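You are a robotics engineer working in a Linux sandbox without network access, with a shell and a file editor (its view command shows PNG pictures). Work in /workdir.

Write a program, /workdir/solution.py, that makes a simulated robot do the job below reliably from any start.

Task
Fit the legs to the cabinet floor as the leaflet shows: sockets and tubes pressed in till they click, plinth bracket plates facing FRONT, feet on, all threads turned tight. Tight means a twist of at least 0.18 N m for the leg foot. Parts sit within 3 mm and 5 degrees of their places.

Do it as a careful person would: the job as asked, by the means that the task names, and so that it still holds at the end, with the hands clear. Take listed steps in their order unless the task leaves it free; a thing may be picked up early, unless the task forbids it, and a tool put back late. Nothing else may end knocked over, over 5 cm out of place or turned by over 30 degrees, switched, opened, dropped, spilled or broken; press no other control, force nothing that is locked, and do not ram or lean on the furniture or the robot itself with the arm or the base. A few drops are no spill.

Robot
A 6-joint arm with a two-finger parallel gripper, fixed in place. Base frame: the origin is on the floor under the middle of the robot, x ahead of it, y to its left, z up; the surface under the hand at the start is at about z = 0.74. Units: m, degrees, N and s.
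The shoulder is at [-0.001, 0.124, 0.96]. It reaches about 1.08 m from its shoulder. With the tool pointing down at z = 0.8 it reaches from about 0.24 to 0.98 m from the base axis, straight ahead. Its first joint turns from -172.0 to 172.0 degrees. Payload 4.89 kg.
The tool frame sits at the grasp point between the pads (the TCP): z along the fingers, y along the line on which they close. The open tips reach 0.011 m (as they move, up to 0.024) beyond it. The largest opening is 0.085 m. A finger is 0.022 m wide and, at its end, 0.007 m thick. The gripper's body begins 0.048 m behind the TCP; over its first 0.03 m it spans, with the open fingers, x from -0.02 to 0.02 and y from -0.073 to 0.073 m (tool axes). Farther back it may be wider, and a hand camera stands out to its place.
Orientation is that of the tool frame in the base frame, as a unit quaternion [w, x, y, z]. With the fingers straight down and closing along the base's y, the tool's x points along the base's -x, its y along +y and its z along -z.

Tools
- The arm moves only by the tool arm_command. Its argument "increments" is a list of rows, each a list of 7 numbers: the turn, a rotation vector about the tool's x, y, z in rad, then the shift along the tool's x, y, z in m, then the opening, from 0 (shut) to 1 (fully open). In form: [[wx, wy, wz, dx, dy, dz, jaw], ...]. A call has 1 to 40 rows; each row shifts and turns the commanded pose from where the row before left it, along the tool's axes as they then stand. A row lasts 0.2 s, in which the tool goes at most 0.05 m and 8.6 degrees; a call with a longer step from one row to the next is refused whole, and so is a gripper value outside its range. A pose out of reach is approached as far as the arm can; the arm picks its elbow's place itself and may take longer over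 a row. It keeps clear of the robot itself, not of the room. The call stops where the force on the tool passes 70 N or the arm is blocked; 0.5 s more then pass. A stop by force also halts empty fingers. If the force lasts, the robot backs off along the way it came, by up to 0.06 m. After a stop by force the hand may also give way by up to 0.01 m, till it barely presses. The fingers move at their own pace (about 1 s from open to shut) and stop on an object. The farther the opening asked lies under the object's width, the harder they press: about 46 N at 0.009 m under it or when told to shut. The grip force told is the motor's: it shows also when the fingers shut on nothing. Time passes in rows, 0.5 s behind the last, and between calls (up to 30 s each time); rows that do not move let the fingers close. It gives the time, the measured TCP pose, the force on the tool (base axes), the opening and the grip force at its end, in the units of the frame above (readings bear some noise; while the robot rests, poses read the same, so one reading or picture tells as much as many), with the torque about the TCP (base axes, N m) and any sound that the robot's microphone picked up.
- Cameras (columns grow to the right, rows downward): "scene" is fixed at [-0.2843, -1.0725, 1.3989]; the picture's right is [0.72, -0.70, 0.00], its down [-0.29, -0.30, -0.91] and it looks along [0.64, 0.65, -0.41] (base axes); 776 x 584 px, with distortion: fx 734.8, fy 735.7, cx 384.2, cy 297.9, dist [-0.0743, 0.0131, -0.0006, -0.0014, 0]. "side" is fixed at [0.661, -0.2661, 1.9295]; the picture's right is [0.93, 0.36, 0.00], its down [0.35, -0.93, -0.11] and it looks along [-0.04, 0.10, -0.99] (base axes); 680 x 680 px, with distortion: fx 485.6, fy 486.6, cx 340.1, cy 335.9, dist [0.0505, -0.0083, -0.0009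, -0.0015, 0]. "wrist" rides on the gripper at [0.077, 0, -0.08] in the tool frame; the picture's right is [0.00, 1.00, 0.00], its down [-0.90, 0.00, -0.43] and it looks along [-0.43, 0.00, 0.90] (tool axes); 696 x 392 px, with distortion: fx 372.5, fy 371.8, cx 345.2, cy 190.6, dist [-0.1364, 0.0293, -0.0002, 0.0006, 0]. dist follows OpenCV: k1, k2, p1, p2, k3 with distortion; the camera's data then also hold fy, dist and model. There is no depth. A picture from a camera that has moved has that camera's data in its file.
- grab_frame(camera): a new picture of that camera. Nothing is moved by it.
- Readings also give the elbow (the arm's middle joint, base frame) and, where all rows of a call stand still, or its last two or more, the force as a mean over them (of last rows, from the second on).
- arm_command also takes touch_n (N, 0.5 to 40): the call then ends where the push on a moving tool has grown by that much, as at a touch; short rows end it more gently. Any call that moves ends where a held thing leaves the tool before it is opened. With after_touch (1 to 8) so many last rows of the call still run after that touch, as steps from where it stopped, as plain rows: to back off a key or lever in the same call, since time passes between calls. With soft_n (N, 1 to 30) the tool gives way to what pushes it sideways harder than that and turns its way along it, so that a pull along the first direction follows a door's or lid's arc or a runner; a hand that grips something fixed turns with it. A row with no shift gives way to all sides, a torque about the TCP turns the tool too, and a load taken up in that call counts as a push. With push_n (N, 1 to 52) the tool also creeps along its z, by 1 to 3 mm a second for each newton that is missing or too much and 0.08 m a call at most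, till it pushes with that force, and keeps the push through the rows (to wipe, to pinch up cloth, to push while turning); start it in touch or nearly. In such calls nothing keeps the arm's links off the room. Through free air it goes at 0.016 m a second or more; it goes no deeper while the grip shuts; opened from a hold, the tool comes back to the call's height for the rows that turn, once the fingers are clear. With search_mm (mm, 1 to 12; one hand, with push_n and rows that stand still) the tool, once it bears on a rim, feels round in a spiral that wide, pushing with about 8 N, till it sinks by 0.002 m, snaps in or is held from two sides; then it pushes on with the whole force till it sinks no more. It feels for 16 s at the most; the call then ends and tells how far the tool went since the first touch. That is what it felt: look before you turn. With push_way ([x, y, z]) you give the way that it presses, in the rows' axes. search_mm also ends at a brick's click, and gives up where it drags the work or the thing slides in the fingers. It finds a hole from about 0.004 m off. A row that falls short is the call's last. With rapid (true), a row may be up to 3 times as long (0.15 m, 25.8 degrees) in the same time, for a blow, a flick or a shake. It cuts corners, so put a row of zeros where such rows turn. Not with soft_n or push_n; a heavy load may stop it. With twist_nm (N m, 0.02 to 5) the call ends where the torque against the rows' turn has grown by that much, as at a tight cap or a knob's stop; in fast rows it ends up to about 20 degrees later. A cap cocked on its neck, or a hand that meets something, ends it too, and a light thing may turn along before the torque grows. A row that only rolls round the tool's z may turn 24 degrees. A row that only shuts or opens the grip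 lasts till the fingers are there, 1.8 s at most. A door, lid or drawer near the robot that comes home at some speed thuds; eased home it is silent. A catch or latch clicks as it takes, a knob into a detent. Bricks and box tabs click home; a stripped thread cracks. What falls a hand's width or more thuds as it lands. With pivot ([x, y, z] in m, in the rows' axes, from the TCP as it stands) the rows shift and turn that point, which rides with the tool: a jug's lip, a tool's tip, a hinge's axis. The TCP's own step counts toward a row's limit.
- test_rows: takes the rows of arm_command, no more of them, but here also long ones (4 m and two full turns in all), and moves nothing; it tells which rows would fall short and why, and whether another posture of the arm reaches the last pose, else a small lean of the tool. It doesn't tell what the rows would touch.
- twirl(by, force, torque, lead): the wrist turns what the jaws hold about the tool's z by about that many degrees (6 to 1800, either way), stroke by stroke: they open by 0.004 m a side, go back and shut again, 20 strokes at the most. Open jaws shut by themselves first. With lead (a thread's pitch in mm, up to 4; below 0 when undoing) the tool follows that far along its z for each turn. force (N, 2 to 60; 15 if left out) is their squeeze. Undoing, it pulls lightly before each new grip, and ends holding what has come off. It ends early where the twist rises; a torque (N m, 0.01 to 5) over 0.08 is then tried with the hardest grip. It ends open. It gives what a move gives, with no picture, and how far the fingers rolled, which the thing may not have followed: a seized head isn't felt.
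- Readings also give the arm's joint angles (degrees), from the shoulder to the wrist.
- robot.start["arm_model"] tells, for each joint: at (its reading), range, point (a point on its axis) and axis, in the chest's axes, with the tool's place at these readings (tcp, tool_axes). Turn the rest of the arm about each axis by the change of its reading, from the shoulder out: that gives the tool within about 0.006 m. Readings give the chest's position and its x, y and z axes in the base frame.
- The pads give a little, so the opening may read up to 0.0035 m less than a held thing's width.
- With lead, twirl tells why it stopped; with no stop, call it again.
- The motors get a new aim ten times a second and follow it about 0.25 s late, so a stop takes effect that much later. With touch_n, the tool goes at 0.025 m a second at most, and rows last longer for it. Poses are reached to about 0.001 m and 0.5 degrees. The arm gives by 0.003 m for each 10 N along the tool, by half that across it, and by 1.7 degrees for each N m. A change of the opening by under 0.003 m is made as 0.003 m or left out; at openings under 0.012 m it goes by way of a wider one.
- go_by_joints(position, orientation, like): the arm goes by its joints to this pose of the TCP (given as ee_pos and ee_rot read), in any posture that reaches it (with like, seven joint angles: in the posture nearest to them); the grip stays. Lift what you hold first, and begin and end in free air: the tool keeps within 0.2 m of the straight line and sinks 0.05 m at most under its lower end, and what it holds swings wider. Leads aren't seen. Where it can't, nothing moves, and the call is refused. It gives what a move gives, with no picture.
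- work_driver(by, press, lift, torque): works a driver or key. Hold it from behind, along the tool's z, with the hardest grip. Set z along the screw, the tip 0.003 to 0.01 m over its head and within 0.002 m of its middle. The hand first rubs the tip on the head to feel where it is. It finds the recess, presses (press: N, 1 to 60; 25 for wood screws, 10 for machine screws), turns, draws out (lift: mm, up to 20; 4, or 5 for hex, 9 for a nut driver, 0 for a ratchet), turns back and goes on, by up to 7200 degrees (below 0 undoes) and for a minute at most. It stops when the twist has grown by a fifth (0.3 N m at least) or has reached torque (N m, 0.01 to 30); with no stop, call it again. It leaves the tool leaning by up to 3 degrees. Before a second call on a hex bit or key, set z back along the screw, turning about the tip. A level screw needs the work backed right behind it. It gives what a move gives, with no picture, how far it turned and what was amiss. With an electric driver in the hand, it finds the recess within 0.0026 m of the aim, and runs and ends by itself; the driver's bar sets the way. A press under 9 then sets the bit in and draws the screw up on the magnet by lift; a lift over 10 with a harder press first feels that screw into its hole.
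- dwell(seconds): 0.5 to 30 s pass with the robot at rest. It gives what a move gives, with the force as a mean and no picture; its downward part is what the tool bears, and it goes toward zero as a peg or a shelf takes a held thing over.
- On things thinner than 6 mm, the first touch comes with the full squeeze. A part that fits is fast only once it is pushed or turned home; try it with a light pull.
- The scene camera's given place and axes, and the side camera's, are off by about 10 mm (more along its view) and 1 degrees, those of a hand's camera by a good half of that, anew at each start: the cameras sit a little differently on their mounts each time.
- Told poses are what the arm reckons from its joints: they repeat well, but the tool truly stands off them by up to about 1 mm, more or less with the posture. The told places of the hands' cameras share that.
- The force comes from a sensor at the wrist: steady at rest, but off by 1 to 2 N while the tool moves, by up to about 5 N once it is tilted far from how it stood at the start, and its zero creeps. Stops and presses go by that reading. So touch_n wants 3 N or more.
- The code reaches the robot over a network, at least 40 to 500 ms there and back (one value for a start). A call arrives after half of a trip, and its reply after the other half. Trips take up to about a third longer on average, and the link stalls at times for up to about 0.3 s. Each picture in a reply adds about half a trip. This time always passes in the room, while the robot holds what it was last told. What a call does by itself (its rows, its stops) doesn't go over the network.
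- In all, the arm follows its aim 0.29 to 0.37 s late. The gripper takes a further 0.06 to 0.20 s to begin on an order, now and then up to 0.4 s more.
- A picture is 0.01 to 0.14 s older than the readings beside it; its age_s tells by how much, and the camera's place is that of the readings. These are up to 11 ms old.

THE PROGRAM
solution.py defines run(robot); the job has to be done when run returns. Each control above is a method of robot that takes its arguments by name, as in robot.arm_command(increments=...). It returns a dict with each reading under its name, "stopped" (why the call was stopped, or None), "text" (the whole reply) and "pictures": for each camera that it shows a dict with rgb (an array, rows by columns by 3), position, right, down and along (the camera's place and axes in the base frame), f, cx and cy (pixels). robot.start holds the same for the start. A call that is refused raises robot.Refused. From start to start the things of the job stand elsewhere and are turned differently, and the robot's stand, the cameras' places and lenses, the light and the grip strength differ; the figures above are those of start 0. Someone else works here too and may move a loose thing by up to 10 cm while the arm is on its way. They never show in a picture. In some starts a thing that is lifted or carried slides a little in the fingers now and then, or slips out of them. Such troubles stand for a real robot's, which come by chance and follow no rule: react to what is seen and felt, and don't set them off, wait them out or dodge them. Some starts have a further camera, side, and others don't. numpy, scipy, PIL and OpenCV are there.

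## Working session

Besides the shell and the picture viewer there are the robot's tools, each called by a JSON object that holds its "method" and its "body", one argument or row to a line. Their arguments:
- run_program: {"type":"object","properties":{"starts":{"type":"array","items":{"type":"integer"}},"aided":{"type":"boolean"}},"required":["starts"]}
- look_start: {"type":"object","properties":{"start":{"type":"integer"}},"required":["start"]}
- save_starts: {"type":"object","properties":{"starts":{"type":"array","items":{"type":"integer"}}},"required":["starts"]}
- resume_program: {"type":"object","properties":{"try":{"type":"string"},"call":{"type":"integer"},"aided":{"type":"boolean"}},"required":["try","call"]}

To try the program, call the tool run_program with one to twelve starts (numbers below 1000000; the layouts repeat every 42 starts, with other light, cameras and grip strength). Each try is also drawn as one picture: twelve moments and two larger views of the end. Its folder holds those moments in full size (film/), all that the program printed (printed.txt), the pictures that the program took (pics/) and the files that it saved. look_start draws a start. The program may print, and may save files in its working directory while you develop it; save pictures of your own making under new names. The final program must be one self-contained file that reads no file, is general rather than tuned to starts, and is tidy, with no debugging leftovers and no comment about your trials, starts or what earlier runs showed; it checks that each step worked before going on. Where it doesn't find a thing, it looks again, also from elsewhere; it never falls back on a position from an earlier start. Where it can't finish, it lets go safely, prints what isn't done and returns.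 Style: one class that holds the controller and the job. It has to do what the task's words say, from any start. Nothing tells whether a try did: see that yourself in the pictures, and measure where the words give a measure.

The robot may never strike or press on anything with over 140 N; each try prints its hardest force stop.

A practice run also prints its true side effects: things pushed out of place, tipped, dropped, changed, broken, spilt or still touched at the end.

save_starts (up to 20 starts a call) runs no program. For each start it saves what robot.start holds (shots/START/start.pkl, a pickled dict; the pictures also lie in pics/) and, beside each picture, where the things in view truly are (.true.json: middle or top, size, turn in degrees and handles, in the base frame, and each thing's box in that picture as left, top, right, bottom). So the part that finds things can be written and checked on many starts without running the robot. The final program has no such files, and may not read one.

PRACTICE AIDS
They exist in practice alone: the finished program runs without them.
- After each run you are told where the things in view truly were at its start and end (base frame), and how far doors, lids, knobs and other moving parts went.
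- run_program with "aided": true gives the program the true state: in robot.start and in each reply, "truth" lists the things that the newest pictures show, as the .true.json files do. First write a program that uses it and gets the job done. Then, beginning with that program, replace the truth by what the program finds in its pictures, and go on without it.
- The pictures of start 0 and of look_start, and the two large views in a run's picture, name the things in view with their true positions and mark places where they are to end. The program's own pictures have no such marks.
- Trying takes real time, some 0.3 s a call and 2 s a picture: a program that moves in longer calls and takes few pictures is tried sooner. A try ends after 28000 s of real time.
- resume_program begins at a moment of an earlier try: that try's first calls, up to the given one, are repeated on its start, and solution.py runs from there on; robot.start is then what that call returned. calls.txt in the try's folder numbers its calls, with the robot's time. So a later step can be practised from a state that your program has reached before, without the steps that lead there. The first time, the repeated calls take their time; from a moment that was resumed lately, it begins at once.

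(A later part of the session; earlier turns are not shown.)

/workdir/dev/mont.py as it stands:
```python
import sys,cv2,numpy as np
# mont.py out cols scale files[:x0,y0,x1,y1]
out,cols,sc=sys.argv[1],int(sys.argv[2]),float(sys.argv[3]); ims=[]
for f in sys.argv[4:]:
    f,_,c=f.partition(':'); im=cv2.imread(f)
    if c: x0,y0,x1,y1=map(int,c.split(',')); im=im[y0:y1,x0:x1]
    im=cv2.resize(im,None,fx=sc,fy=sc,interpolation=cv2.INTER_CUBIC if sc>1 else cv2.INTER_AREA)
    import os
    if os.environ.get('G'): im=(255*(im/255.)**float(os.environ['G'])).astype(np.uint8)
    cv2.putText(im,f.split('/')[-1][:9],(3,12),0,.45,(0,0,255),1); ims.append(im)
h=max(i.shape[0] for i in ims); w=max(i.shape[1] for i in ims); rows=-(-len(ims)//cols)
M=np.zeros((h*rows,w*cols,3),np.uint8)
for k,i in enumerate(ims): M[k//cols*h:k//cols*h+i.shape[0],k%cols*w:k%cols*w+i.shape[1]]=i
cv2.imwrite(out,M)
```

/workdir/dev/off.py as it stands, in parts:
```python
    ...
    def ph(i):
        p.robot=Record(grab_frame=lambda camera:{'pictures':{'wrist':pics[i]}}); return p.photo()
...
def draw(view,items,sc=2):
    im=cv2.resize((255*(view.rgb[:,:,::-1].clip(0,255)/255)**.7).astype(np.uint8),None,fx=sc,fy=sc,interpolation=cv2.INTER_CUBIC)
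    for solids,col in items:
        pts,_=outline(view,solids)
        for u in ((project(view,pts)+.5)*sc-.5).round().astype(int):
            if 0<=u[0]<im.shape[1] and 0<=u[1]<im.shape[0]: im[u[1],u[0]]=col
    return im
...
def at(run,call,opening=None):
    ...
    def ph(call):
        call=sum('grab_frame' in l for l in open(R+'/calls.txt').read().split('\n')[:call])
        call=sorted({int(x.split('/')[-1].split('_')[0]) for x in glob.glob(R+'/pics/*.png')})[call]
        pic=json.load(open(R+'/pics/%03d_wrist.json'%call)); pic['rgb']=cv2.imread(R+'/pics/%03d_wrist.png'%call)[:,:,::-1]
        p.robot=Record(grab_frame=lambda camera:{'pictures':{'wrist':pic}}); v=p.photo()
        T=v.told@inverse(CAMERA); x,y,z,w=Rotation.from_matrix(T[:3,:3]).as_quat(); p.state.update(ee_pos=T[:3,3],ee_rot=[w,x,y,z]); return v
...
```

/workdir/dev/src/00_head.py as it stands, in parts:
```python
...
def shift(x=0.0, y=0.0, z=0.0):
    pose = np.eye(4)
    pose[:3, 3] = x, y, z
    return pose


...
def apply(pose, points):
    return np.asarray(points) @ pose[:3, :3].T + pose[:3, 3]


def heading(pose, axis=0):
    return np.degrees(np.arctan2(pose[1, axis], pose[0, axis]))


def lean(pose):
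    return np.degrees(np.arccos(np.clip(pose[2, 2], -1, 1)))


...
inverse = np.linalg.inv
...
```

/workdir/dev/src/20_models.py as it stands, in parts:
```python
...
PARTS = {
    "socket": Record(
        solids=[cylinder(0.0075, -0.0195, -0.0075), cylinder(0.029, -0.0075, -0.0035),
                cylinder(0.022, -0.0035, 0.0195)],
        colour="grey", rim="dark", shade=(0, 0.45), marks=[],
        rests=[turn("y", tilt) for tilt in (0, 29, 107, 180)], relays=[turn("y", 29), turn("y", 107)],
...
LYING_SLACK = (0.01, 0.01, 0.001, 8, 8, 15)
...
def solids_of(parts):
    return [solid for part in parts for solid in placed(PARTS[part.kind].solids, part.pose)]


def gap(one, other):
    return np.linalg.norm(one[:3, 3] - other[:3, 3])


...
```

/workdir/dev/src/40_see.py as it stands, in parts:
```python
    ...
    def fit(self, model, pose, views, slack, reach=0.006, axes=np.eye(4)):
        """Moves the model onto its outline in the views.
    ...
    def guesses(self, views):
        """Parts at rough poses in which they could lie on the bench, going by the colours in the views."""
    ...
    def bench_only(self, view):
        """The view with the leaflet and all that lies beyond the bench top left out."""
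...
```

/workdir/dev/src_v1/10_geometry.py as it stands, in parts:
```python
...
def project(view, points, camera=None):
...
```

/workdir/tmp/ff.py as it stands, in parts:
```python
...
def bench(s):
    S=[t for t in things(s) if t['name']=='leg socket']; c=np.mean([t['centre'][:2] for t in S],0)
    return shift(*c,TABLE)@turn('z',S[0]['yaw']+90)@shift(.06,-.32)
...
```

{"method": "run_program", "body": {
  "starts": [2,5,8,10,11,13,17,21],
  "aided": true
}}

```text
start 2: the program ran to its end; ended at 1666 s after 643 calls; force stops 0; side effects: none; picture: runs/014_start2/film.png
truly, at the start (base frame, m): plinth bracket middle [0.75, -0.476, 0.749], turned -1.0 degrees; plinth bracket middle [0.758, -0.548, 0.749], turned -101.0 degrees; leg socket middle [0.56, 0.165, 0.773], turned -90.0 degrees; leg tube middle [0.726, 0.069, 0.787], turned -82.0 degrees; leg foot middle [0.479, -0.198, 0.764], turned 67.0 degrees; leg socket middle [0.65, 0.165, 0.773], turned -90.0 degrees; leg tube middle [0.774, 0.144, 0.757], turned 111.0 degrees; leg foot middle [0.498, -0.465, 0.764], turned -37.0 degrees; leg socket middle [0.56, 0.075, 0.773], turned -90.0 degrees; leg tube middle [0.934, 0.009, 0.757], turned -180.0 degrees; leg foot middle [0.863, -0.573, 0.764], turned -107.0 degrees; leg socket middle [0.65, 0.075, 0.773], turned -90.0 degrees; leg tube middle [0.841, 0.153, 0.787], turned -64.0 degrees; leg foot middle [0.674, -0.642, 0.764], turned 1.0 degrees; cabinet floor middle [0.665, -0.2, 0.749], turned -90.0 degrees
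truly, at the end (base frame, m): plinth bracket middle [0.579, -0.065, 0.794], turned -90.0 degrees; plinth bracket middle [0.579, -0.335, 0.794], turned -91.0 degrees; leg socket middle [0.755, -0.335, 0.765], turned -95.0 degrees; leg tube middle [0.755, -0.335, 0.811], turned -93.0 degrees; leg foot middle [0.755, -0.335, 0.86], turned 57.0 degrees; leg socket middle [0.754, -0.065, 0.765], turned -97.0 degrees; leg tube middle [0.584, -0.065, 0.811], turned -169.0 degrees; leg foot middle [0.584, -0.065, 0.86], turned -14.0 degrees; leg socket middle [0.584, -0.065, 0.766], turned -76.0 degrees; leg tube middle [0.585, -0.335, 0.811], turned -117.0 degrees; leg foot middle [0.585, -0.335, 0.86], turned -110.0 degrees; leg socket middle [0.585, -0.335, 0.765], turned -94.0 degrees; leg tube middle [0.754, -0.065, 0.811], turned -74.0 degrees; leg foot middle [0.754, -0.065, 0.86], turned -3.0 degrees; cabinet floor middle [0.664, -0.2, 0.749], turned -90.0 degrees
All four legs are fitted.
real 2028 s, clock 1666, calls 643

start 5: the program ran to its end; ended at 1742 s after 649 calls; force stops 0; side effects: none; picture: runs/014_start5/film.png
truly, at the start (base frame, m): plinth bracket middle [0.884, 0.342, 0.749], turned 28.0 degrees; plinth bracket middle [0.918, 0.219, 0.749], turned -43.0 degrees; leg socket middle [0.209, 0.583, 0.773], turned -45.0 degrees; leg tube middle [0.4, 0.636, 0.757], turned -83.0 degrees; leg foot middle [0.849, 0.093, 0.764], turned 147.0 degrees; leg socket middle [0.272, 0.647, 0.773], turned -45.0 degrees; leg tube middle [0.351, 0.692, 0.757], turned 95.0 degrees; leg foot middle [0.415, 0.25, 0.764], turned -36.0 degrees; leg socket middle [0.272, 0.52, 0.773], turned -45.0 degrees; leg tube middle [0.466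, 0.72, 0.787], turned -58.0 degrees; leg foot middle [0.585, 0.113, 0.764], turned -74.0 degrees; leg socket middle [0.336, 0.583, 0.773], turned -45.0 degrees; leg tube middle [0.518, 0.793, 0.787], turned -82.0 degrees; leg foot middle [0.679, 0.007, 0.764], turned 171.0 degrees; cabinet floor middle [0.541, 0.4, 0.749], turned -45.0 degrees; leaflet middle [0.744, 0.619, 0.873], turned -54.0 degrees
truly, at the end (base frame, m): plinth bracket middle [0.575, 0.244, 0.794], turned -48.0 degrees; plinth bracket middle [0.384, 0.436, 0.794], turned -47.0 degrees; leg socket middle [0.699, 0.367, 0.765], turned -54.0 degrees; leg tube middle [0.579, 0.248, 0.811], turned -154.0 degrees; leg foot middle [0.699, 0.367, 0.86], turned 143.0 degrees; leg socket middle [0.509, 0.559, 0.765], turned -49.0 degrees; leg tube middle [0.388, 0.439, 0.811], turned 25.0 degrees; leg foot middle [0.388, 0.439, 0.86], turned -40.0 degrees; leg socket middle [0.579, 0.248, 0.765], turned -57.0 degrees; leg tube middle [0.509, 0.559, 0.811], turned -67.0 degrees; leg foot middle [0.509, 0.559, 0.86], turned -81.0 degrees; leg socket middle [0.388, 0.439, 0.765], turned -52.0 degrees; leg tube middle [0.699, 0.367, 0.811], turned -83.0 degrees; leg foot middle [0.579, 0.248, 0.86], turned 167.0 degrees; cabinet floor middle [0.54, 0.4, 0.749], turned -45.0 degrees
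front right socket: the socket slipped out of the grip
All four legs are fitted.
real 2161 s, clock 1742, calls 649

start 8: the program ran to its end; ended at 1849 s after 684 calls; force stops 0; side effects: none; picture: runs/014_start8/film.png
truly, at the start (base frame, m): plinth bracket middle [0.725, -0.366, 0.749], turned -17.0 degrees; plinth bracket middle [0.729, -0.478, 0.749], turned -147.0 degrees; leg socket middle [0.56, 0.265, 0.773], turned -90.0 degrees; leg tube middle [0.745, 0.187, 0.757], turned 136.0 degrees; leg foot middle [0.411, -0.112, 0.764], turned 164.0 degrees; leg socket middle [0.65, 0.265, 0.773], turned -90.0 degrees; leg tube middle [0.747, 0.297, 0.787], turned -103.0 degrees; leg foot middle [0.884, -0.388, 0.764], turned 170.0 degrees; leg socket middle [0.56, 0.175, 0.773], turned -90.0 degrees; leg tube middle [0.85, 0.128, 0.787], turned -96.0 degrees; leg foot middle [0.554, -0.309, 0.765], turned -179.0 degrees; leg socket middle [0.65, 0.175, 0.773], turned -90.0 degrees; leg tube middle [0.861, 0.225, 0.787], turned -121.0 degrees; leg foot middle [0.433, -0.347, 0.764], turned 36.0 degrees; cabinet floor middle [0.665, -0.1, 0.749], turned -90.0 degrees
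truly, at the end (base frame, m): plinth bracket middle [0.579, 0.035, 0.794], turned -90.0 degrees; plinth bracket middle [0.578, -0.234, 0.794], turned -91.0 degrees; leg socket middle [0.585, 0.036, 0.766], turned -98.0 degrees; leg tube middle [0.585, 0.036, 0.811], turned 161.0 degrees; leg foot middle [0.755, 0.035, 0.86], turned 167.0 degrees; leg socket middle [0.584, -0.234, 0.766], turned -106.0 degrees; leg tube middle [0.754, -0.235, 0.811], turned -108.0 degrees; leg foot middle [0.585, 0.036, 0.86], turned 165.0 degrees; leg socket middle [0.754, -0.235, 0.765], turned -94.0 degrees; leg tube middle [0.584, -0.234, 0.811], turned -111.0 degrees; leg foot middle [0.583, -0.234, 0.86], turned 38.0 degrees; leg socket middle [0.755, 0.035, 0.765], turned -95.0 degrees; leg tube middle [0.755, 0.035, 0.811], turned -123.0 degrees; leg foot middle [0.754, -0.235, 0.86], turned 39.0 degrees; cabinet floor middle [0.664, -0.099, 0.749], turned -90.0 degrees
rear right foot: the fingers missed the part
All four legs are fitted.
real 2256 s, clock 1848, calls 684

start 10: the program ran to its end; ended at 2544 s after 978 calls; force stops 0; side effects: none; picture: runs/014_start10/film.png
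truly, at the start (base frame, m): plinth bracket middle [0.751, 0.415, 0.749], turned 17.0 degrees; plinth bracket middle [0.894, 0.412, 0.749], turned -130.0 degrees; leg socket middle [0.173, 0.76, 0.773], turned -45.0 degrees; leg tube middle [0.388, 0.802, 0.787], turned -62.0 degrees; leg foot middle [0.481, 0.166, 0.764], turned -73.0 degrees; leg socket middle [0.237, 0.824, 0.773], turned -45.0 degrees; leg tube middle [0.301, 0.886, 0.787], turned -50.0 degrees; leg foot middle [0.37, 0.383, 0.764], turned -169.0 degrees; leg socket middle [0.237, 0.696, 0.773], turned -45.0 degrees; leg tube middle [0.348, 0.854, 0.787], turned -50.0 degrees; leg foot middle [0.665, 0.156, 0.764], turned 102.0 degrees; leg socket middle [0.301, 0.76, 0.773], turned -45.0 degrees; leg tube middle [0.416, 0.974, 0.787], turned -20.0 degrees; leg foot middle [0.785, 0.193, 0.764], turned 13.0 degrees
truly, at the end (base frame, m): plinth bracket middle [0.539, 0.42, 0.794], turned -45.0 degrees; plinth bracket middle [0.349, 0.61, 0.794], turned -45.0 degrees; leg socket middle [0.664, 0.543, 0.765], turned -57.0 degrees; leg tube middle [0.474, 0.734, 0.811], turned -68.0 degrees; leg foot middle [0.353, 0.614, 0.86], turned -86.0 degrees; leg socket middle [0.544, 0.423, 0.766], turned -64.0 degrees; leg tube middle [0.353, 0.614, 0.811], turned -62.0 degrees; leg foot middle [0.474, 0.734, 0.86], turned -175.0 degrees; leg socket middle [0.474, 0.734, 0.765], turned -52.0 degrees; leg tube middle [0.664, 0.543, 0.811], turned -56.0 degrees; leg foot middle [0.544, 0.423, 0.86], turned -47.0 degrees; leg socket middle [0.353, 0.614, 0.765], turned -52.0 degrees; leg tube middle [0.544, 0.423, 0.811], turned -46.0 degrees; leg foot middle [0.664, 0.543, 0.86], turned 8.0 degrees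; cabinet floor middle [0.505, 0.575, 0.749], turned -45.0 degrees
front right tube: the tube is never where it was seen
front right tube: the tube is never where it was seen
front right tube: the tube is never where it was seen
rear left foot: the fingers missed the part
All four legs are fitted.
real 2640 s, clock 2543, calls 978

start 11: the program ran to its end; ended at 1759 s after 662 calls; force stops 0; side effects: none; picture: runs/014_start11/film.png
truly, at the start (base frame, m): plinth bracket middle [0.839, 0.349, 0.749], turned 33.0 degrees; plinth bracket middle [0.825, 0.226, 0.749], turned -50.0 degrees; leg socket middle [0.209, 0.583, 0.773], turned -45.0 degrees; leg tube middle [0.423, 0.617, 0.787], turned -51.0 degrees; leg foot middle [0.986, 0.232, 0.764], turned -5.0 degrees; leg socket middle [0.272, 0.647, 0.773], turned -45.0 degrees; leg tube middle [0.351, 0.715, 0.787], turned -67.0 degrees; leg foot middle [0.806, 0.021, 0.764], turned 165.0 degrees; leg socket middle [0.272, 0.52, 0.773], turned -45.0 degrees; leg tube middle [0.47, 0.74, 0.757], turned 33.0 degrees; leg foot middle [0.643, 0.045, 0.764], turned -79.0 degrees; leg socket middle [0.336, 0.583, 0.773], turned -45.0 degrees; leg tube middle [0.432, 0.8, 0.787], turned -41.0 degrees; leg foot middle [0.92, 0.376, 0.764], turned -122.0 degrees; cabinet floor middle [0.541, 0.4, 0.749], turned -45.0 degrees
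truly, at the end (base frame, m): plinth bracket middle [0.574, 0.244, 0.794], turned -45.0 degrees; plinth bracket middle [0.385, 0.434, 0.794], turned -44.0 degrees; leg socket middle [0.579, 0.247, 0.766], turned -48.0 degrees; leg tube middle [0.699, 0.367, 0.811], turned -57.0 degrees; leg foot middle [0.388, 0.438, 0.86], turned -4.0 degrees; leg socket middle [0.508, 0.558, 0.765], turned -50.0 degrees; leg tube middle [0.508, 0.558, 0.811], turned -79.0 degrees; leg foot middle [0.508, 0.558, 0.86], turned 159.0 degrees; leg socket middle [0.388, 0.438, 0.765], turned -42.0 degrees; leg tube middle [0.579, 0.247, 0.811], turned 170.0 degrees; leg foot middle [0.579, 0.247, 0.86], turned -75.0 degrees; leg socket middle [0.699, 0.367, 0.765], turned -50.0 degrees; leg tube middle [0.388, 0.438, 0.811], turned -40.0 degrees; leg foot middle [0.699, 0.367, 0.86], turned -125.0 degrees; cabinet floor middle [0.54, 0.399, 0.749], turned -45.0 degrees
All four legs are fitted.
real 2077 s, clock 1758, calls 662

start 13: the program ran to its end; ended at 1965 s after 724 calls; force stops 1, the hardest at 70 N; side effects: none; picture: runs/014_start13/film.png
truly, at the start (base frame, m): plinth bracket middle [0.778, -0.247, 0.749], turned 2.0 degrees; plinth bracket middle [0.728, -0.37, 0.749], turned -113.0 degrees; leg socket middle [0.56, 0.365, 0.773], turned -90.0 degrees; leg tube middle [0.73, 0.221, 0.787], turned -93.0 degrees; leg foot middle [0.787, -0.472, 0.764], turned 24.0 degrees; leg socket middle [0.65, 0.365, 0.773], turned -90.0 degrees; leg tube middle [0.757, 0.346, 0.757], turned 11.0 degrees; leg foot middle [0.43, -0.107, 0.764], turned 143.0 degrees; leg socket middle [0.56, 0.275, 0.773], turned -90.0 degrees; leg tube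 middle [0.821, 0.238, 0.787], turned -82.0 degrees; leg foot middle [0.862, -0.3, 0.764], turned -18.0 degrees; leg socket middle [0.65, 0.275, 0.773], turned -90.0 degrees; leg tube middle [0.825, 0.401, 0.757], turned 9.0 degrees; leg foot middle [0.488, -0.356, 0.759], turned -77.0 degrees
truly, at the end (base frame, m): plinth bracket middle [0.778, -0.247, 0.749], turned 2.0 degrees; plinth bracket middle [0.728, -0.37, 0.749], turned -113.0 degrees; leg socket middle [0.755, -0.134, 0.765], turned -89.0 degrees; leg tube middle [0.383, 0.477, 0.757], turned -20.0 degrees; leg foot middle [0.787, -0.472, 0.764], turned 24.0 degrees; leg socket middle [0.754, 0.136, 0.765], turned -91.0 degrees; leg tube middle [0.584, 0.135, 0.811], turned -91.0 degrees; leg foot middle [0.43, -0.107, 0.764], turned 143.0 degrees; leg socket middle [0.585, -0.135, 0.765], turned -94.0 degrees; leg tube middle [0.754, 0.136, 0.811], turned -84.0 degrees; leg foot middle [0.862, -0.3, 0.764], turned -18.0 degrees; leg socket middle [0.584, 0.135, 0.765], turned -92.0 degrees; leg tube middle [0.755, -0.134, 0.811], turned 103.0 degrees; leg foot middle [0.488, -0.356, 0.759], turned -77.0 degrees; cabinet floor middle [0.664, 0.0, 0.749], turned -90.0 degrees
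front left socket: the hand ran into something
rear right tube: the tube slipped out of the grip
front left tube: the fingers met something on their way to a part
front right tube: the tube slipped out of the grip
front right tube: the tube is never where it was seen
front right tube: the tube is never where it was seen
front right tube: the tube is never where it was seen
front right tube: the arm did not reach its aim
front right tube: there is no clear way for the arm
Not done: front right tube, front left bracket, front right bracket, rear left foot, rear right foot, front left foot, front right foot, tightening the rear left foot, tightening the rear right foot, tightening the front left foot, tightening the front right foot, checking the front left bracket, checking the front right bracket
real 1674 s, clock 1965, calls 724

start 17: the program ran to its end; ended at 2118 s after 787 calls; force stops 0; side effects: none; picture: runs/014_start17/film.png
truly, at the start (base frame, m): plinth bracket middle [0.833, 0.43, 0.749], turned 8.0 degrees; plinth bracket middle [0.88, 0.331, 0.749], turned -10.0 degrees; leg socket middle [0.209, 0.725, 0.773], turned -45.0 degrees; leg tube middle [0.404, 0.78, 0.757], turned 115.0 degrees; leg foot middle [0.602, 0.235, 0.764], turned 7.0 degrees; leg socket middle [0.272, 0.788, 0.773], turned -45.0 degrees; leg tube middle [0.318, 0.849, 0.787], turned -38.0 degrees; leg foot middle [0.691, 0.105, 0.764], turned 117.0 degrees; leg socket middle [0.272, 0.661, 0.773], turned -45.0 degrees; leg tube middle [0.481, 0.834, 0.787], turned -10.0 degrees; leg foot middle [0.767, 0.158, 0.764], turned -49.0 degrees; leg socket middle [0.336, 0.725, 0.773], turned -45.0 degrees; leg tube middle [0.434, 0.945, 0.757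], turned -12.0 degrees; leg foot middle [0.907, 0.194, 0.764], turned -44.0 degrees
truly, at the end (base frame, m): plinth bracket middle [0.577, 0.386, 0.794], turned -45.0 degrees; plinth bracket middle [0.384, 0.575, 0.794], turned -45.0 degrees; leg socket middle [0.7, 0.511, 0.765], turned -56.0 degrees; leg tube middle [0.388, 0.579, 0.811], turned -163.0 degrees; leg foot middle [0.388, 0.579, 0.86], turned -1.0 degrees; leg socket middle [0.388, 0.579, 0.766], turned -56.0 degrees; leg tube middle [0.507, 0.701, 0.811], turned -43.0 degrees; leg foot middle [0.507, 0.701, 0.86], turned 114.0 degrees; leg socket middle [0.507, 0.701, 0.765], turned -52.0 degrees; leg tube middle [0.7, 0.511, 0.811], turned -14.0 degrees; leg foot middle [0.581, 0.39, 0.86], turned -59.0 degrees; leg socket middle [0.581, 0.39, 0.766], turned -55.0 degrees; leg tube middle [0.581, 0.39, 0.811], turned 145.0 degrees; leg foot middle [0.7, 0.511, 0.86], turned -48.0 degrees; cabinet floor middle [0.54, 0.542, 0.749], turned -45.0 degrees
front right tube: the tube does not sit in the fingers as it was taken
All four legs are fitted.
real 2450 s, clock 2117, calls 787

start 21: the program ran to its end; ended at 2182 s after 730 calls; force stops 1, the hardest at 70 N; side effects: none; picture: runs/014_start21/film.png
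truly, at the start (base frame, m): plinth bracket middle [0.783, 0.432, 0.749], turned -33.0 degrees; plinth bracket middle [0.841, 0.342, 0.749], turned -142.0 degrees; leg socket middle [0.103, 0.76, 0.773], turned -45.0 degrees; leg tube middle [0.304, 0.827, 0.787], turned -39.0 degrees; leg foot middle [0.718, 0.231, 0.764], turned -79.0 degrees; leg socket middle [0.166, 0.824, 0.773], turned -45.0 degrees; leg tube middle [0.196, 0.916, 0.757], turned 140.0 degrees; leg foot middle [0.64, 0.456, 0.759], turned -34.0 degrees; leg socket middle [0.166, 0.696, 0.773], turned -45.0 degrees; leg tube middle [0.456, 0.933, 0.787], turned -78.0 degrees; leg foot middle [0.635, 0.15, 0.759], turned -169.0 degrees; leg socket middle [0.23, 0.76, 0.773], turned -45.0 degrees; leg tube middle [0.348, 0.87, 0.787], turned -22.0 degrees; leg foot middle [0.479, 0.274, 0.764], turned -22.0 degrees; cabinet floor middle [0.435, 0.576, 0.749], turned -45.0 degrees
truly, at the end (base frame, m): plinth bracket middle [0.28, 0.611, 0.794], turned -44.0 degrees; plinth bracket middle [0.471, 0.421, 0.794], turned -44.0 degrees; leg socket middle [0.404, 0.736, 0.765], turned -53.0 degrees; leg tube middle [0.404, 0.736, 0.811], turned -50.0 degrees; leg foot middle [0.595, 0.545, 0.86], turned -74.0 degrees; leg socket middle [0.595, 0.545, 0.765], turned -52.0 degrees; leg tube middle [0.475, 0.425, 0.811], turned -169.0 degrees; leg foot middle [0.475, 0.425, 0.86], turned -83.0 degrees; leg socket middle [0.284, 0.615, 0.765], turned -50.0 degrees; leg tube middle [0.284, 0.615, 0.811], turned -90.0 degrees; leg foot middle [0.284, 0.615, 0.86], turned -38.0 degrees; leg socket middle [0.475, 0.425, 0.766], turned -46.0 degrees; leg tube middle [0.595, 0.545, 0.811], turned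 -27.0 degrees; leg foot middle [0.404, 0.736, 0.86], turned -32.0 degrees; cabinet floor middle [0.436, 0.577, 0.749], turned -45.0 degrees
rear left socket: the hand ran into something
All four legs are fitted.
real 2568 s, clock 2181, calls 730
```

```bash
cd /workdir
cat > tmp/tq.py <<'E'
import sys,re,glob
for f in sorted(glob.glob('runs/%s*/log.txt'%sys.argv[1])):
    o=[];on=False
    for l in open(f):
        if l.startswith('====='):
            on='tightening' in l; idle=None
            if on:o.append('|')
        m=re.search(r'M \[\S+ \S+ (\S+)\]',l)
        if on and m:
            v=float(m.group(1))
            if 'touch_n' in l: idle=last
            if 'twist_nm' in l: o.append('%d%s'%(round(100*(v-idle)),'S' if 'torque grew' in l else ''))
            last=v
    print(f[9:-8],' '.join(o))
E
python3 tmp/tq.py 014; grep BRACKET runs/014*/log.txt | grep -v None | cut -c10- ; grep -v '^   \.\|^floor' runs/014_start13/log.txt | sed -n '/front left socket/,$p' | grep -v '^stock' | cut -c1-140 | head -64
```

```text
start10 | 15 14 16 15 18 17 15 2S | 11 13 14 16 13 13 15 16 18 5S | 3 2 3 4 4 3 4 4 4 3 2 3 -3 3 2 4 4 4 4 3 3 6 4 4 4 4 3 4 7 9 13 14 14 13 13 11 13 12 -2S | 16 14 16 14 15 18 14 13 -1S
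start11 | 11 13 14 14 14 15 13 16 16 3S | 2 14 17 18 20 20 17 4S | 13 15 16 16 16 17 5S | 13 13 16 15 15 18 18 18 7S
start13 
start17 | 11 15 17 14 15 18 17 19 19 2S | 13 14 16 17 16 18 19 16 18 0S | -4 3 3 3 1 2 3 3 3 3 2 2 1 3 3 2 2 3 4 3 2 3 2 4 2 2 2 3 0 4 6 5 5 4 6 5 5 6 5 6 5 2 6 4 7 4 -1 6 7 7 5 4 6 3 10 14 12 13 14 17 17 16 16 3S | 10 5 -1 15 14 16 15 15 18 16 -5S
start2 | 11 12 11 13 12 12 15 13 15 -2S | 9 9 13 23 12 14 15 14 15 1S | 11 12 14 15 15 13 17 17 17 2S | 10 12 13 14 13 15 14 15 16 1S
start21 | 12 13 15 13 13 15 17 16 17 4S | 14 17 15 15 14 20 -3S | 12 14 15 16 15 17 16 19 3S | -2 -6 14 12 12 15 14 15 16 15 2S
start5 | 8 12 11 13 14 13 14 15 14 0S | 15 15 16 16 17 17 0S | 16 17 16 18 14 18 8S | 13 13 15 16 16 16 -1S
start8 | 14 14 17 15 15 15 1S | 11 10 14 15 12 12 -2S | 9 10 19 14 14 15 13 14 15 14 -4S | 12 13 13 15 12 14 14 14 18 -1S
start10/log.txt:BRACKET 679 [0.539, 0.418, 0.794] -41.0 -> -46.0
start10/log.txt:BRACKET 790 [0.542, 0.417, 0.794] -46.0 -> -14.0
start10/log.txt:BRACKET 903 [0.348, 0.61, 0.794] -46.0 -> -51.0
start10/log.txt:BRACKET 924 [0.348, 0.61, 0.794] -51.0 -> -56.0
start10/log.txt:BRACKET 939 [0.541, 0.417, 0.794] -14.0 -> -19.0
start10/log.txt:BRACKET 954 [0.349, 0.61, 0.794] -56.0 -> -45.0
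start10/log.txt:BRACKET 970 [0.539, 0.42, 0.794] -19.0 -> -45.0
start11/log.txt:BRACKET 464 [0.385, 0.433, 0.794] -44.0 -> -39.0
start11/log.txt:BRACKET 621 [0.385, 0.434, 0.794] -39.0 -> -44.0
start11/log.txt:BRACKET 636 [0.574, 0.243, 0.794] -47.0 -> -52.0
start11/log.txt:BRACKET 654 [0.574, 0.244, 0.794] -52.0 -> -45.0
start17/log.txt:BRACKET 575 [0.576, 0.385, 0.794] -41.0 -> -46.0
start17/log.txt:BRACKET 714 [0.384, 0.576, 0.794] -48.0 -> -53.0
start17/log.txt:BRACKET 732 [0.384, 0.577, 0.794] -53.0 -> -59.0
start17/log.txt:BRACKET 748 [0.575, 0.386, 0.794] -46.0 -> -51.0
start17/log.txt:BRACKET 763 [0.384, 0.575, 0.794] -59.0 -> -45.0
start17/log.txt:BRACKET 779 [0.577, 0.386, 0.794] -51.0 -> -46.0
start2/log.txt:BRACKET 416 [0.577, -0.062, 0.794] -91.0 -> -109.0
start2/log.txt:BRACKET 489 [0.578, -0.337, 0.794] -87.0 -> -78.0
start2/log.txt:BRACKET 586 [0.578, -0.062, 0.794] -109.0 -> -114.0
start2/log.txt:BRACKET 604 [0.578, -0.336, 0.794] -78.0 -> -83.0
start2/log.txt:BRACKET 619 [0.579, -0.065, 0.794] -114.0 -> -89.0
start2/log.txt:BRACKET 635 [0.579, -0.335, 0.794] -83.0 -> -91.0
start21/log.txt:BRACKET 481 [0.278, 0.612, 0.795] -42.0 -> -56.0
start21/log.txt:BRACKET 497 [0.28, 0.612, 0.795] -56.0 -> -50.0
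start21/log.txt:BRACKET 554 [0.47, 0.423, 0.795] -43.0 -> -64.0
start21/log.txt:BRACKET 570 [0.469, 0.421, 0.795] -64.0 -> -58.0
start21/log.txt:BRACKET 672 [0.28, 0.612, 0.794] -50.0 -> -55.0
start21/log.txt:BRACKET 689 [0.469, 0.421, 0.794] -58.0 -> -63.0
start21/log.txt:BRACKET 694 [0.469, 0.422, 0.794] -63.0 -> -68.0
start21/log.txt:BRACKET 706 [0.28, 0.611, 0.794] -55.0 -> -44.0
start21/log.txt:BRACKET 722 [0.471, 0.421, 0.794] -68.0 -> -44.0
start5/log.txt:BRACKET 571 [0.575, 0.244, 0.794] -48.0 -> -43.0
start5/log.txt:BRACKET 613 [0.385, 0.435, 0.794] -47.0 -> -42.0
start5/log.txt:BRACKET 622 [0.384, 0.436, 0.794] -42.0 -> -47.0
start5/log.txt:BRACKET 637 [0.575, 0.244, 0.794] -43.0 -> -48.0
start8/log.txt:BRACKET 333 [0.579, -0.234, 0.794] -97.0 -> -90.0
start8/log.txt:BRACKET 536 [0.578, -0.236, 0.794] -90.0 -> -72.0
start8/log.txt:BRACKET 626 [0.579, 0.036, 0.794] -89.0 -> -94.0
start8/log.txt:BRACKET 643 [0.578, -0.235, 0.794] -72.0 -> -77.0
start8/log.txt:BRACKET 675 [0.578, -0.235, 0.794] -77.0 -> -82.0
start8/log.txt:BRACKET 676 [0.578, -0.234, 0.794] -82.0 -> -91.0
===== front left socket call 87
plan socket 1s lean 0 cost 0.1 tilt 0/0 free 9.0 w44 o62
confirm True [0.4, -0.1, 0.1] 3 shows 0.96 ERR [-0.0, -0.7, 0.6] tilt 0/0
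held socket [-0.8, -0.5, 0.2] 0.5 [1.0] like 0.98 ERR [-0.0, -0.9, -0.0] tilt 0/0
inspect socket 2 1.0 [0.5, 0.1, 6.3] lean 0.4 yaw -0.6 shows 0.98 ERR [0.9, -0.6, -0.2] tilt 0/1 
TROUBLE the hand ran into something ['press_in', 'bear_down', 'command']
inspect socket 2 1.0 [0.1, 0.1, 0.2] lean 0.1 yaw 0.2 shows 0.98 ERR [0.0, -0.7, -0.3] tilt 0/0 
===== front right socket call 126
plan socket 0s lean 0 cost 0.1 tilt 0/0 free 9.0 w44 o62
confirm True [0.6, 0.1, 0.2] 1 shows 0.96 ERR [-0.1, -0.7, 0.8] tilt 0/0
held socket [-0.2, -0.7, -1.3] 0.6 [0.99] like 0.98 ERR [0.3, -1.1, -0.1] tilt 0/1
inspect socket 3 0.98 [0.5, -0.3, 6.0] lean 0.7 yaw -1.7 shows 0.99 ERR [0.3, -0.8, -0.5] tilt 1/1 
===== rear left tube call 173
plan tube 1s lean 0 cost 0.0 tilt 0/0 free 9.0 w34 o52
confirm True [0.0, 0.0, -0.0] 2 shows 0.88 ERR [0.6, -0.8, 0.5] tilt 0/0
held tube [-0.5, -0.7, 1.0] 1.2 [0.79] like 0.94 ERR [2.1, -1.0, 0.1] tilt 1/0
inspect tube 0 0.94 [-0.4, 0.1, 1.4] lean 0.6 yaw -1.4 shows 0.87 ERR [-0.6, -1.4, -0.1] tilt 1/0 
===== rear right tube call 202
plan tube 0s lean 0 cost 0.0 tilt 0/0 free 9.0 w34 o52
confirm True [0.3, -0.1, 0.1] 8 shows 0.87 ERR [0.4, -1.3, 0.6] tilt 0/0
TROUBLE the tube slipped out of the grip ['press_in', 'bring', 'insert', 'hover', 'travel', 'follow', '<genexpr>', 'command']
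plan tube 9s lean 90 cost 5.6 tilt 0/89 free 9.0 w34 o52
confirm True [0.2, -0.3, -0.1] 0 shows 0.96 ERR [-0.2, -1.4, -0.1] tilt 90/90
held tube [-2.6, -0.7, 1.3] 1.4 [0.85] like 0.94 ERR [2.1, -0.5, -0.9] tilt 91/90
plan tube 1s lean 90 cost 2.4 tilt 40/50 free 9.0 w34 o52
confirm True [0.2, 0.1, -0.8] 2 shows 0.95 ERR [0.1, -0.8, -0.8] tilt 88/90
held tube [-0.2, -0.7, 0.0] 0.5 [0.97] like 0.83 ERR [1.0, -0.7, 0.1] tilt 1/2
inspect tube 1 0.98 [-0.1, -0.2, 1.4] lean 0.7 yaw 0.9 shows 0.95 ERR [-0.7, -0.5, -0.1] tilt 1/0 
===== front left tube call 276
plan tube 1s lean 90 cost 4.9 tilt 30/59 free 25.0 w34 o84
confirm True [-4.1, 0.2, -0.4] 2 shows 0.96 ERR [0.4, -0.4, -0.4] tilt 89/90
TROUBLE the fingers met something on their way to a part ['press_in', 'bring', 'take', 'pinch']
plan tube 8s lean 89 cost 7.6 tilt 0/89 free 9.0 w34 o52
confirm True [0.4, -0.1, -0.4] 3 shows 0.94 ERR [0.2, -0.6, -0.4] tilt 90/90
held tube [-2.3, -0.6, 0.1] 0.8 [0.9] like 0.94 ERR [2.0, -0.9, -0.7] tilt 91/90
plan tube 0s lean 89 cost 2.4 tilt 39/50 free 9.0 w34 o52
confirm True [0.2, 0.4, -0.7] 8 shows 0.93 ERR [0.3, -0.8, -0.7] tilt 90/90
held tube [-1.8, -0.8, 1.6] 1.5 [0.94] like 0.98 ERR [-0.4, -0.1, -1.4] tilt 2/1
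inspect tube 2 0.98 [-0.5, 0.1, 1.4] lean 0.8 yaw -0.3 shows 0.95 ERR [-0.5, -0.7, -0.1] tilt 1/0 
===== front right tube call 346
plan tube 0s None
plan tube 8s lean 89 cost 7.8 tilt 0/89 free 3.0 w34 o40
confirm True [-0.1, 0.4, -0.0] 0 shows 0.97 ERR [-0.5, -0.5, -0.0] tilt 90/91
TROUBLE the tube slipped out of the grip ['press_in', 'bring', 'lay_by', 'hover', 'travel', 'follow', '<genexpr>', 'command']
plan tube 1s lean 165 cost 7.3 tilt 45/120 free 9.0 w34 o52
confirm False [-0.1, 1.0, 0.1] 3 shows 0.32 ERR [-3.3, -25.5, 30.5] tilt 165/91
plan tube 0s None
plan tube 7s lean 89 cost 9.8 tilt 15/89 free 10.0 w34 o84
confirm False [0.9, 0.5, -0.0] 5 shows 0.78 ERR [-7.9, -0.2, -0.0] tilt 90/91
plan tube 8s lean 89 cost 9.7 tilt 15/89 free 6.1 w34 o84
confirm False [-0.0, -0.1, -0.0] 0 shows 0.78 ERR [-7.9, -0.3, -0.0] tilt 90/91
plan tube 8s lean 90 cost 9.7 tilt 15/89 free 6.1 w34 o84
confirm False [0.1, -0.0, 0.0] 0 shows 0.78 ERR [-7.8, -0.3, -0.0] tilt 90/91
plan tube 8s lean 90 cost 9.7 tilt 15/89 free 6.1 w34 o84
confirm False [1.0, -0.1, -0.0] 1 shows 0.80 ERR [-6.8, -0.4, -0.0] tilt 90/91
plan tube 7s lean 90 cost 9.7 tilt 15/89 free 6.1 w34 o84
confirm False [-0.4, 0.2, 0.0] 1 shows 0.79 ERR [-7.2, -0.2, -0.0] tilt 90/91
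TROUBLE the tube is never where it was seen ['press_in', 'bring', 'take']
plan tube 8s lean 89 cost 9.9 tilt 17/79 free 8.0 w34 o84
confirm False [1.9, 0.9, -0.0] 3 shows 0.78 ERR [-8.2, -0.1, -0.0] tilt 90/91
plan tube 8s lean 90 cost 9.7 tilt 15/89 free 6.1 w34 o84
confirm False [0.3, -0.2, -0.0] 0 shows 0.77 ERR [-7.8, -0.3, -0.0] tilt 90/91
plan tube 8s lean 89 cost 9.7 tilt 15/89 free 6.1 w34 o84
confirm False [-0.1, 0.1, 0.0] 0 shows 0.78 ERR [-7.9, -0.3, -0.0] tilt 90/91
```

```bash
cd /workdir && cat > tmp/ang.py <<'E'
import sys,re,glob
for f in sorted(glob.glob('runs/%s*/log.txt'%sys.argv[1])):
    d={};n=0
    for l in open(f):
        if not l.startswith(('inspect foot','tight')): continue
        a=re.search(r"'foot', [\d.]+, (-?[\d.]+)",l); t=re.search(r"'tube', [\d.]+, (-?[\d.]+)",l)
        if l.startswith('tight'): leg=n; n+=1
        else: leg=int(l.split()[2])
        if a and t: d.setdefault(leg,[]).append(float(a.group(1))-float(t.group(1)))
    print(f[9:-8],[int(sum((a-b+10)%360-10 for a,b in zip(r,r[1:]))) for r in d.values()],'CRACK' if 'crack' in open(f).read() else '')
E
python3 tmp/ang.py 014; ls runs/014_start13/*confirm.jpg | sed 's/.*\///' | tr '\n' ' '; grep -B7 'did not reach' runs/014_start13/log.txt | sed 's/M \[[^]]*\]//' | cut -c1-150;  grep -B3 'met something' runs/014_start13/log.txt | sed 's/M \[[^]]*\]//' | cut -c1-150; grep -v '^   \.\|^floor' runs/014_start10/log.txt | sed -n '/front right tube/,/bracket call/p' | grep -v '^stock' | cut -c1-110 | sed -n '1,7p;38,48p'; ls runs/014_start10/*confirm.jpg | sed 's/.*\///' | tr '\n' ' '; grep -v '^   \.\|^floor\|^stock' runs/014_start17/log.txt | grep -B4 -A6 TROUBLE | cut -c1-150; ls runs/014_start17/*held.jpg | sed 's/.*\///' | tr '\n' ' '
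```

```text
start10 [1080, 1080, 1080, 1079] 
start11 [1079, 1079, 1080, 1077] 
start13 [] 
start17 [1080, 1081, 1081, 1080] 
start2 [1079, 1081, 1081, 1079] 
start21 [1080, 1077, 1077, 1076] 
start5 [1080, 1081, 1080, 1081] 
start8 [1080, 1079, 1080, 1079] 
d0034_confirm.jpg d0062_confirm.jpg d0090_confirm.jpg d0146_confirm.jpg d0176_confirm.jpg d0205_confirm.jpg d0231_confirm.jpg d0250_confirm.jpg d0279_confirm.jpg d0302_confirm.jpg d0321_confirm.jpg d0366_confirm.jpg d0392_confirm.jpg d0419_confirm.jpg d0429_confirm.jpg d0439_confirm.jpg d0449_confirm.jpg d0459_confirm.jpg d0485_confirm.jpg d0495_confirm.jpg d0505_confirm.jpg d0515_confirm.jpg d0525_confirm.jpg d0535_confirm.jpg d0561_confirm.jpg d0571_confirm.jpg d0581_confirm.jpg d0591_confirm.jpg d0601_confirm.jpg d0611_confirm.jpg d0637_confirm.jpg d0647_confirm.jpg d0657_confirm.jpg d0685_confirm.jpg d0705_confirm.jpg    . 658 t1795 20 {'touch_n': 6} [0.742, 0.3441, 0.7716] F [-1.0, 1.0, -0.7]  o 0.0848 0.1   
   . 659 t1798 1  [0.7415, 0.3438, 0.7715] F [-0.8, 0.9, -1.0]  o 0.0044 37.6   
   . 660 t1799 3  [0.7415, 0.3438, 0.7715] F [-0.7, 0.7, -0.8]  o 0.0044 37.6   
   . 661 t1801 1  [0.7416, 0.344, 0.7718] F [-1.4, 1.1, -0.8]  o 0.084 0.1   
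   . 662 t1802 6  [0.7573, 0.363, 0.8106] F [-1.4, 0.7, -0.6]  o 0.084 0.0   REACH
   . 663 t1803 4  [0.7565, 0.3629, 0.8124] F [-1.0, 1.1, -1.3]  o 0.084 0.0   REACH
   . 664 t1805 4  [0.7566, 0.3641, 0.8147] F [-1.5, 0.7, -1.1]  o 0.084 0.1   REACH
TROUBLE the arm did not reach its aim ['press_in', 'bring', 'take', 'pinch', 'move']
confirm True [-4.1, 0.2, -0.4] 2 shows 0.96 ERR [0.4, -0.4, -0.4] tilt 89/90
   . 280 t698 20 {'touch_n': 6} [0.7595, 0.3777, 0.7739] F [0.9, 1.5, 2.0]  o 0.0848 0.3  stopped in row 20: the force on the tool changed by as much 
   . 281 t700 6  [0.7919, 0.3633, 0.8349] F [-0.4, 1.1, 0.1]  o 0.0848 0.0   
TROUBLE the fingers met something on their way to a part ['press_in', 'bring', 'take', 'pinch']
===== front right tube call 235
plan tube 0s None
plan tube 0s None
plan tube 0s lean 0 cost 1.8 tilt 40/40 free 9.0 w34 o52
confirm False [-0.3, 0.1, 0.0] 180 shows 0.92 ERR [0.2, 0.0, 0.5] tilt 180/0
plan tube 0s lean 0 cost 1.8 tilt 40/40 free 9.0 w34 o52
confirm False [0.0, 0.0, -0.1] 180 shows 0.92 ERR [0.3, 0.0, 0.5] tilt 180/0
plan tube 0s lean 0 cost 1.8 tilt 40/40 free 9.0 w34 o52
confirm False [-0.0, 0.0, -0.1] 180 shows 0.92 ERR [0.4, 0.1, 0.4] tilt 180/0
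plan tube 0s lean 0 cost 1.8 tilt 40/40 free 9.0 w34 o52
confirm False [-0.1, 0.1, -0.1] 180 shows 0.92 ERR [0.3, 0.2, 0.5] tilt 180/0
TROUBLE the tube is never where it was seen ['press_in', 'bring', 'take']
plan tube 0s lean 0 cost 1.8 tilt 40/40 free 9.0 w34 o52
confirm True [-0.4, -0.0, -0.1] 8 shows 0.91 ERR [0.3, 0.6, 0.4] tilt 0/0
held tube [-0.4, 0.0, 0.9] 1.1 [0.97] like 0.88 ERR [0.7, 1.6, -0.4] tilt 1/0
inspect tube 3 0.94 [-0.6, -0.4, 1.4] lean 0.5 yaw -1.4 shows 0.96 ERR [-0.4, -0.4, -0.1] tilt 1/0 
===== front left bracket call 542
d0034_confirm.jpg d0064_confirm.jpg d0091_confirm.jpg d0122_confirm.jpg d0152_confirm.jpg d0183_confirm.jpg d0211_confirm.jpg d0264_confirm.jpg d0275_confirm.jpg d0286_confirm.jpg d0297_confirm.jpg d0308_confirm.jpg d0319_confirm.jpg d0347_confirm.jpg d0358_confirm.jpg d0369_confirm.jpg d0380_confirm.jpg d0391_confirm.jpg d0402_confirm.jpg d0431_confirm.jpg d0442_confirm.jpg d0453_confirm.jpg d0464_confirm.jpg d0475_confirm.jpg d0486_confirm.jpg d0515_confirm.jpg d0544_confirm.jpg d0560_confirm.jpg d0592_confirm.jpg d0618_confirm.jpg d0673_confirm.jpg d0728_confirm.jpg d0783_confirm.jpg plan tube 0s None
plan tube 2s lean 89 cost 9.9 tilt 33/59 free 23.7 w34 o84
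confirm True [0.1, -0.1, -0.1] 0 shows 0.95 ERR [1.1, 0.4, -0.1] tilt 90/90
held tube [0.0, 0.0, 0.0] 0.0 [0.07, 0.05, 0.08, 0.0, 0.07, 0.07, 0.11, 0.1, 0.28, 0.28, 0.5, 0.5, 0.47, 0.46] like 0.64 ERR [-2.6, 8.5, 16.4] tilt 0/
TROUBLE the tube does not sit in the fingers as it was taken ['press_in', 'bring', 'insert', 'hover', 'measure_held', 'measure_held']
plan tube 0s lean 89 cost 2.4 tilt 39/50 free 9.0 w34 o52
confirm True [0.3, -0.1, -0.0] 0 shows 0.93 ERR [0.5, 1.3, -0.0] tilt 90/90
held tube [-0.5, 0.2, 2.0] 1.1 [0.95] like 0.82 ERR [2.0, 1.0, 0.7] tilt 1/0
inspect tube 3 0.98 [-0.5, -0.2, 1.7] lean 0.4 yaw -0.6 shows 0.95 ERR [0.7, 0.2, 0.2] tilt 0/0 
===== front left bracket call 337
plan bracket 0s lean 0 cost 0.3 tilt 0/0 free 9.0 w44 o62
d0039_held.jpg d0067_held.jpg d0098_held.jpg d0128_held.jpg d0158_held.jpg d0185_held.jpg d0213_held.jpg d0232_held.jpg d0285_held.jpg d0317_held.jpg d0345_held.jpg d0374_held.jpg d0376_held.jpg d0378_held.jpg d0407_held.jpg d0459_held.jpg d0512_held.jpg d0564_held.jpg 
```

```bash
cd /workdir && python3 dev/mont.py tmp/m.png 3 0.75 runs/014_start13/d0279_confirm.jpg runs/014_start13/d0392_confirm.jpg runs/014_start13/d0419_confirm.jpg runs/014_start13/d0657_confirm.jpg runs/014_start10/d0264_confirm.jpg runs/014_start17/d0285_held.jpg; grep '^stock' runs/014_start13/log.txt | sed 's/ [bfs][0-9]*([^)]*)[0-9]*//g' | sed -n '6,12p;28,36p'
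```

```text
stock 3 3 1s t89(-281,480)2812
stock 8 3 14s t89(58,304)2896
stock 8 3 14s t165(48,281)544
stock 3 3 2s
stock 8 3 13s t89(42,306)549
stock 3 3 2s t89(43,307)0
stock 3 3 2s t90(43,307)0
stock 3 3 2s t90(44,307)0
stock 3 3 2s t89(45,307)0
stock 8 3 15s t86(42,307)507
stock 3 3 2s t88(46,307)0
stock 3 3 2s t88(51,307)2491
stock 8 3 14s t89(49,283)2403
stock 3 3 1s t89(-278,479)2683
stock 3 3 1s t89(-281,477)2596
```

View /workdir/tmp/m.png

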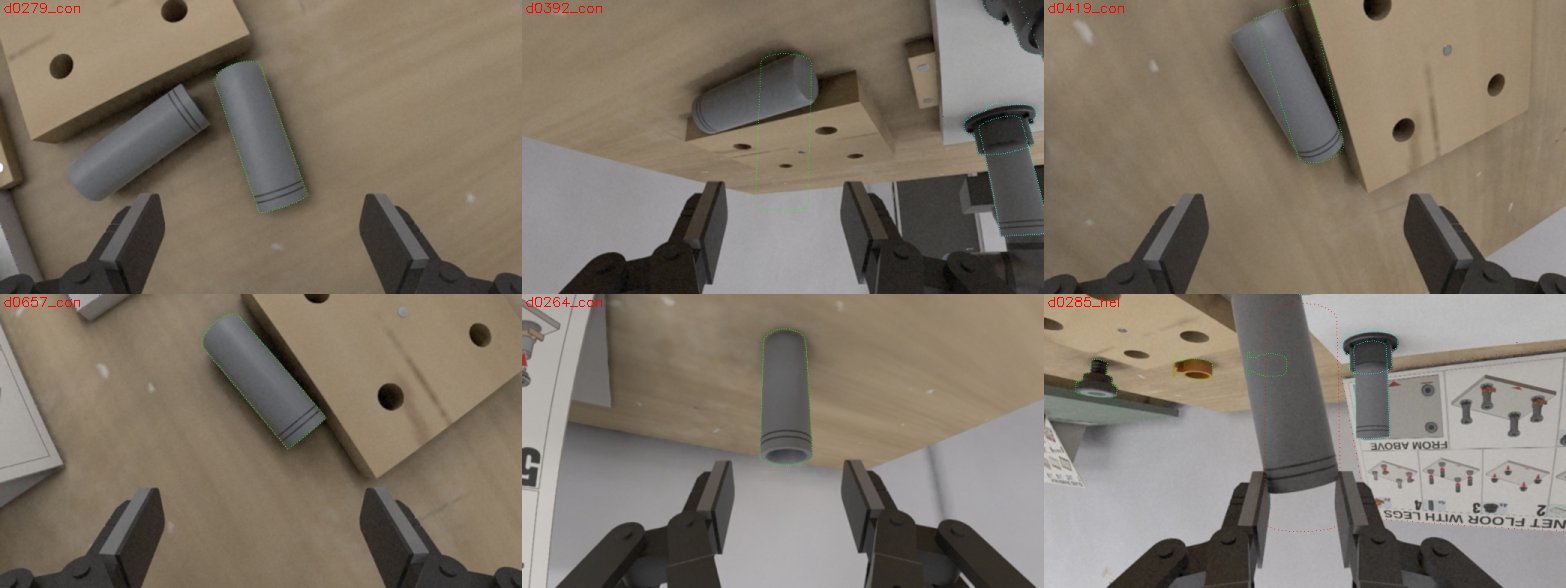

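```bash
cd /workdir && ls runs/014_start13/d0[34]*stock.jpg | sed 's/.*d0//; s/_.*//' | tr '\n' ' '; cat > tmp/c3.py <<'E'
exec(open('dev/off.py').read())
p=at('014_start13',422); p.state['opening']=.085; V=[p.ph(c) for c in (422,424,426)]; p.loose=[]
V=[p.bench_only(v) for v in V]
G=[g for g in p.guesses(V) if g.kind=='tube' and gap(g.pose,p.bench@shift(.05,.307,.017))<.04]
for g in G:
    P,sh=p.fit(PARTS['tube'],g.pose,V,LYING_SLACK); L=inverse(p.bench)@g.pose; M=inverse(p.bench)@P
    print((L[:3,3]*1e3).round(),int(lean(L)),int(heading(L,2)),'->',(M[:3,3]*1e3).round(),int(lean(M)),int(heading(M,2)),'%.2f'%sh)
ims=[]
for v in V:
    u=project(v,apply(p.bench,(.05,.307,.017))).astype(int)
    a=draw(v,[(solids_of([g]),(0,255,0)) for g in G[:1]],3)[3*u[1]-180:3*u[1]+180,3*u[0]-180:3*u[0]+180]
    b=cv2.resize((v.colours['grey']*255).astype(np.uint8),None,fx=3,fy=3)[3*u[1]-180:3*u[1]+180,3*u[0]-180:3*u[0]+180]
    ims.append(np.vstack([a,np.dstack([b]*3)]))
cv2.imwrite('tmp/m.png',np.hstack(ims))
E
python3 tmp/c3.py
```

```text
314 316 318 349 351 353 355 357 359 361 363 375 377 379 381 383 385 387 389 396 398 400 402 404 406 408 410 412 414 416 422 424 426 432 434 436 442 444 446 452 454 456 462 464 466 468 470 472 474 476 478 480 482 488 490 492 498 [ 45. 310.  47.] 0 0 -> [ 42. 313.  47.] 0 99 0.46
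[ 45. 330.  47.] 0 0 -> [ 42. 335.  48.] 6 -91 0.43
[ 50. 290.  47.] 0 0 -> [ 51. 289.  48.] 6 -160 0.39
[ 45. 310.  17.] 90 -90 -> [ 43. 307.  18.] 93 -91 0.48
[ 45. 310.  17.] 90 89 -> [ 43. 307.  18.] 86 88 0.48
[ 45. 310.  47.] 180 0 -> [ 42. 313.  48.] 179 35 0.33
[ 45. 330.  47.] 180 0 -> [ 42. 334.  47.] 174 80 0.38
[ 50. 290.  47.] 180 0 -> [ 50. 288.  47.] 172 22 0.29
```

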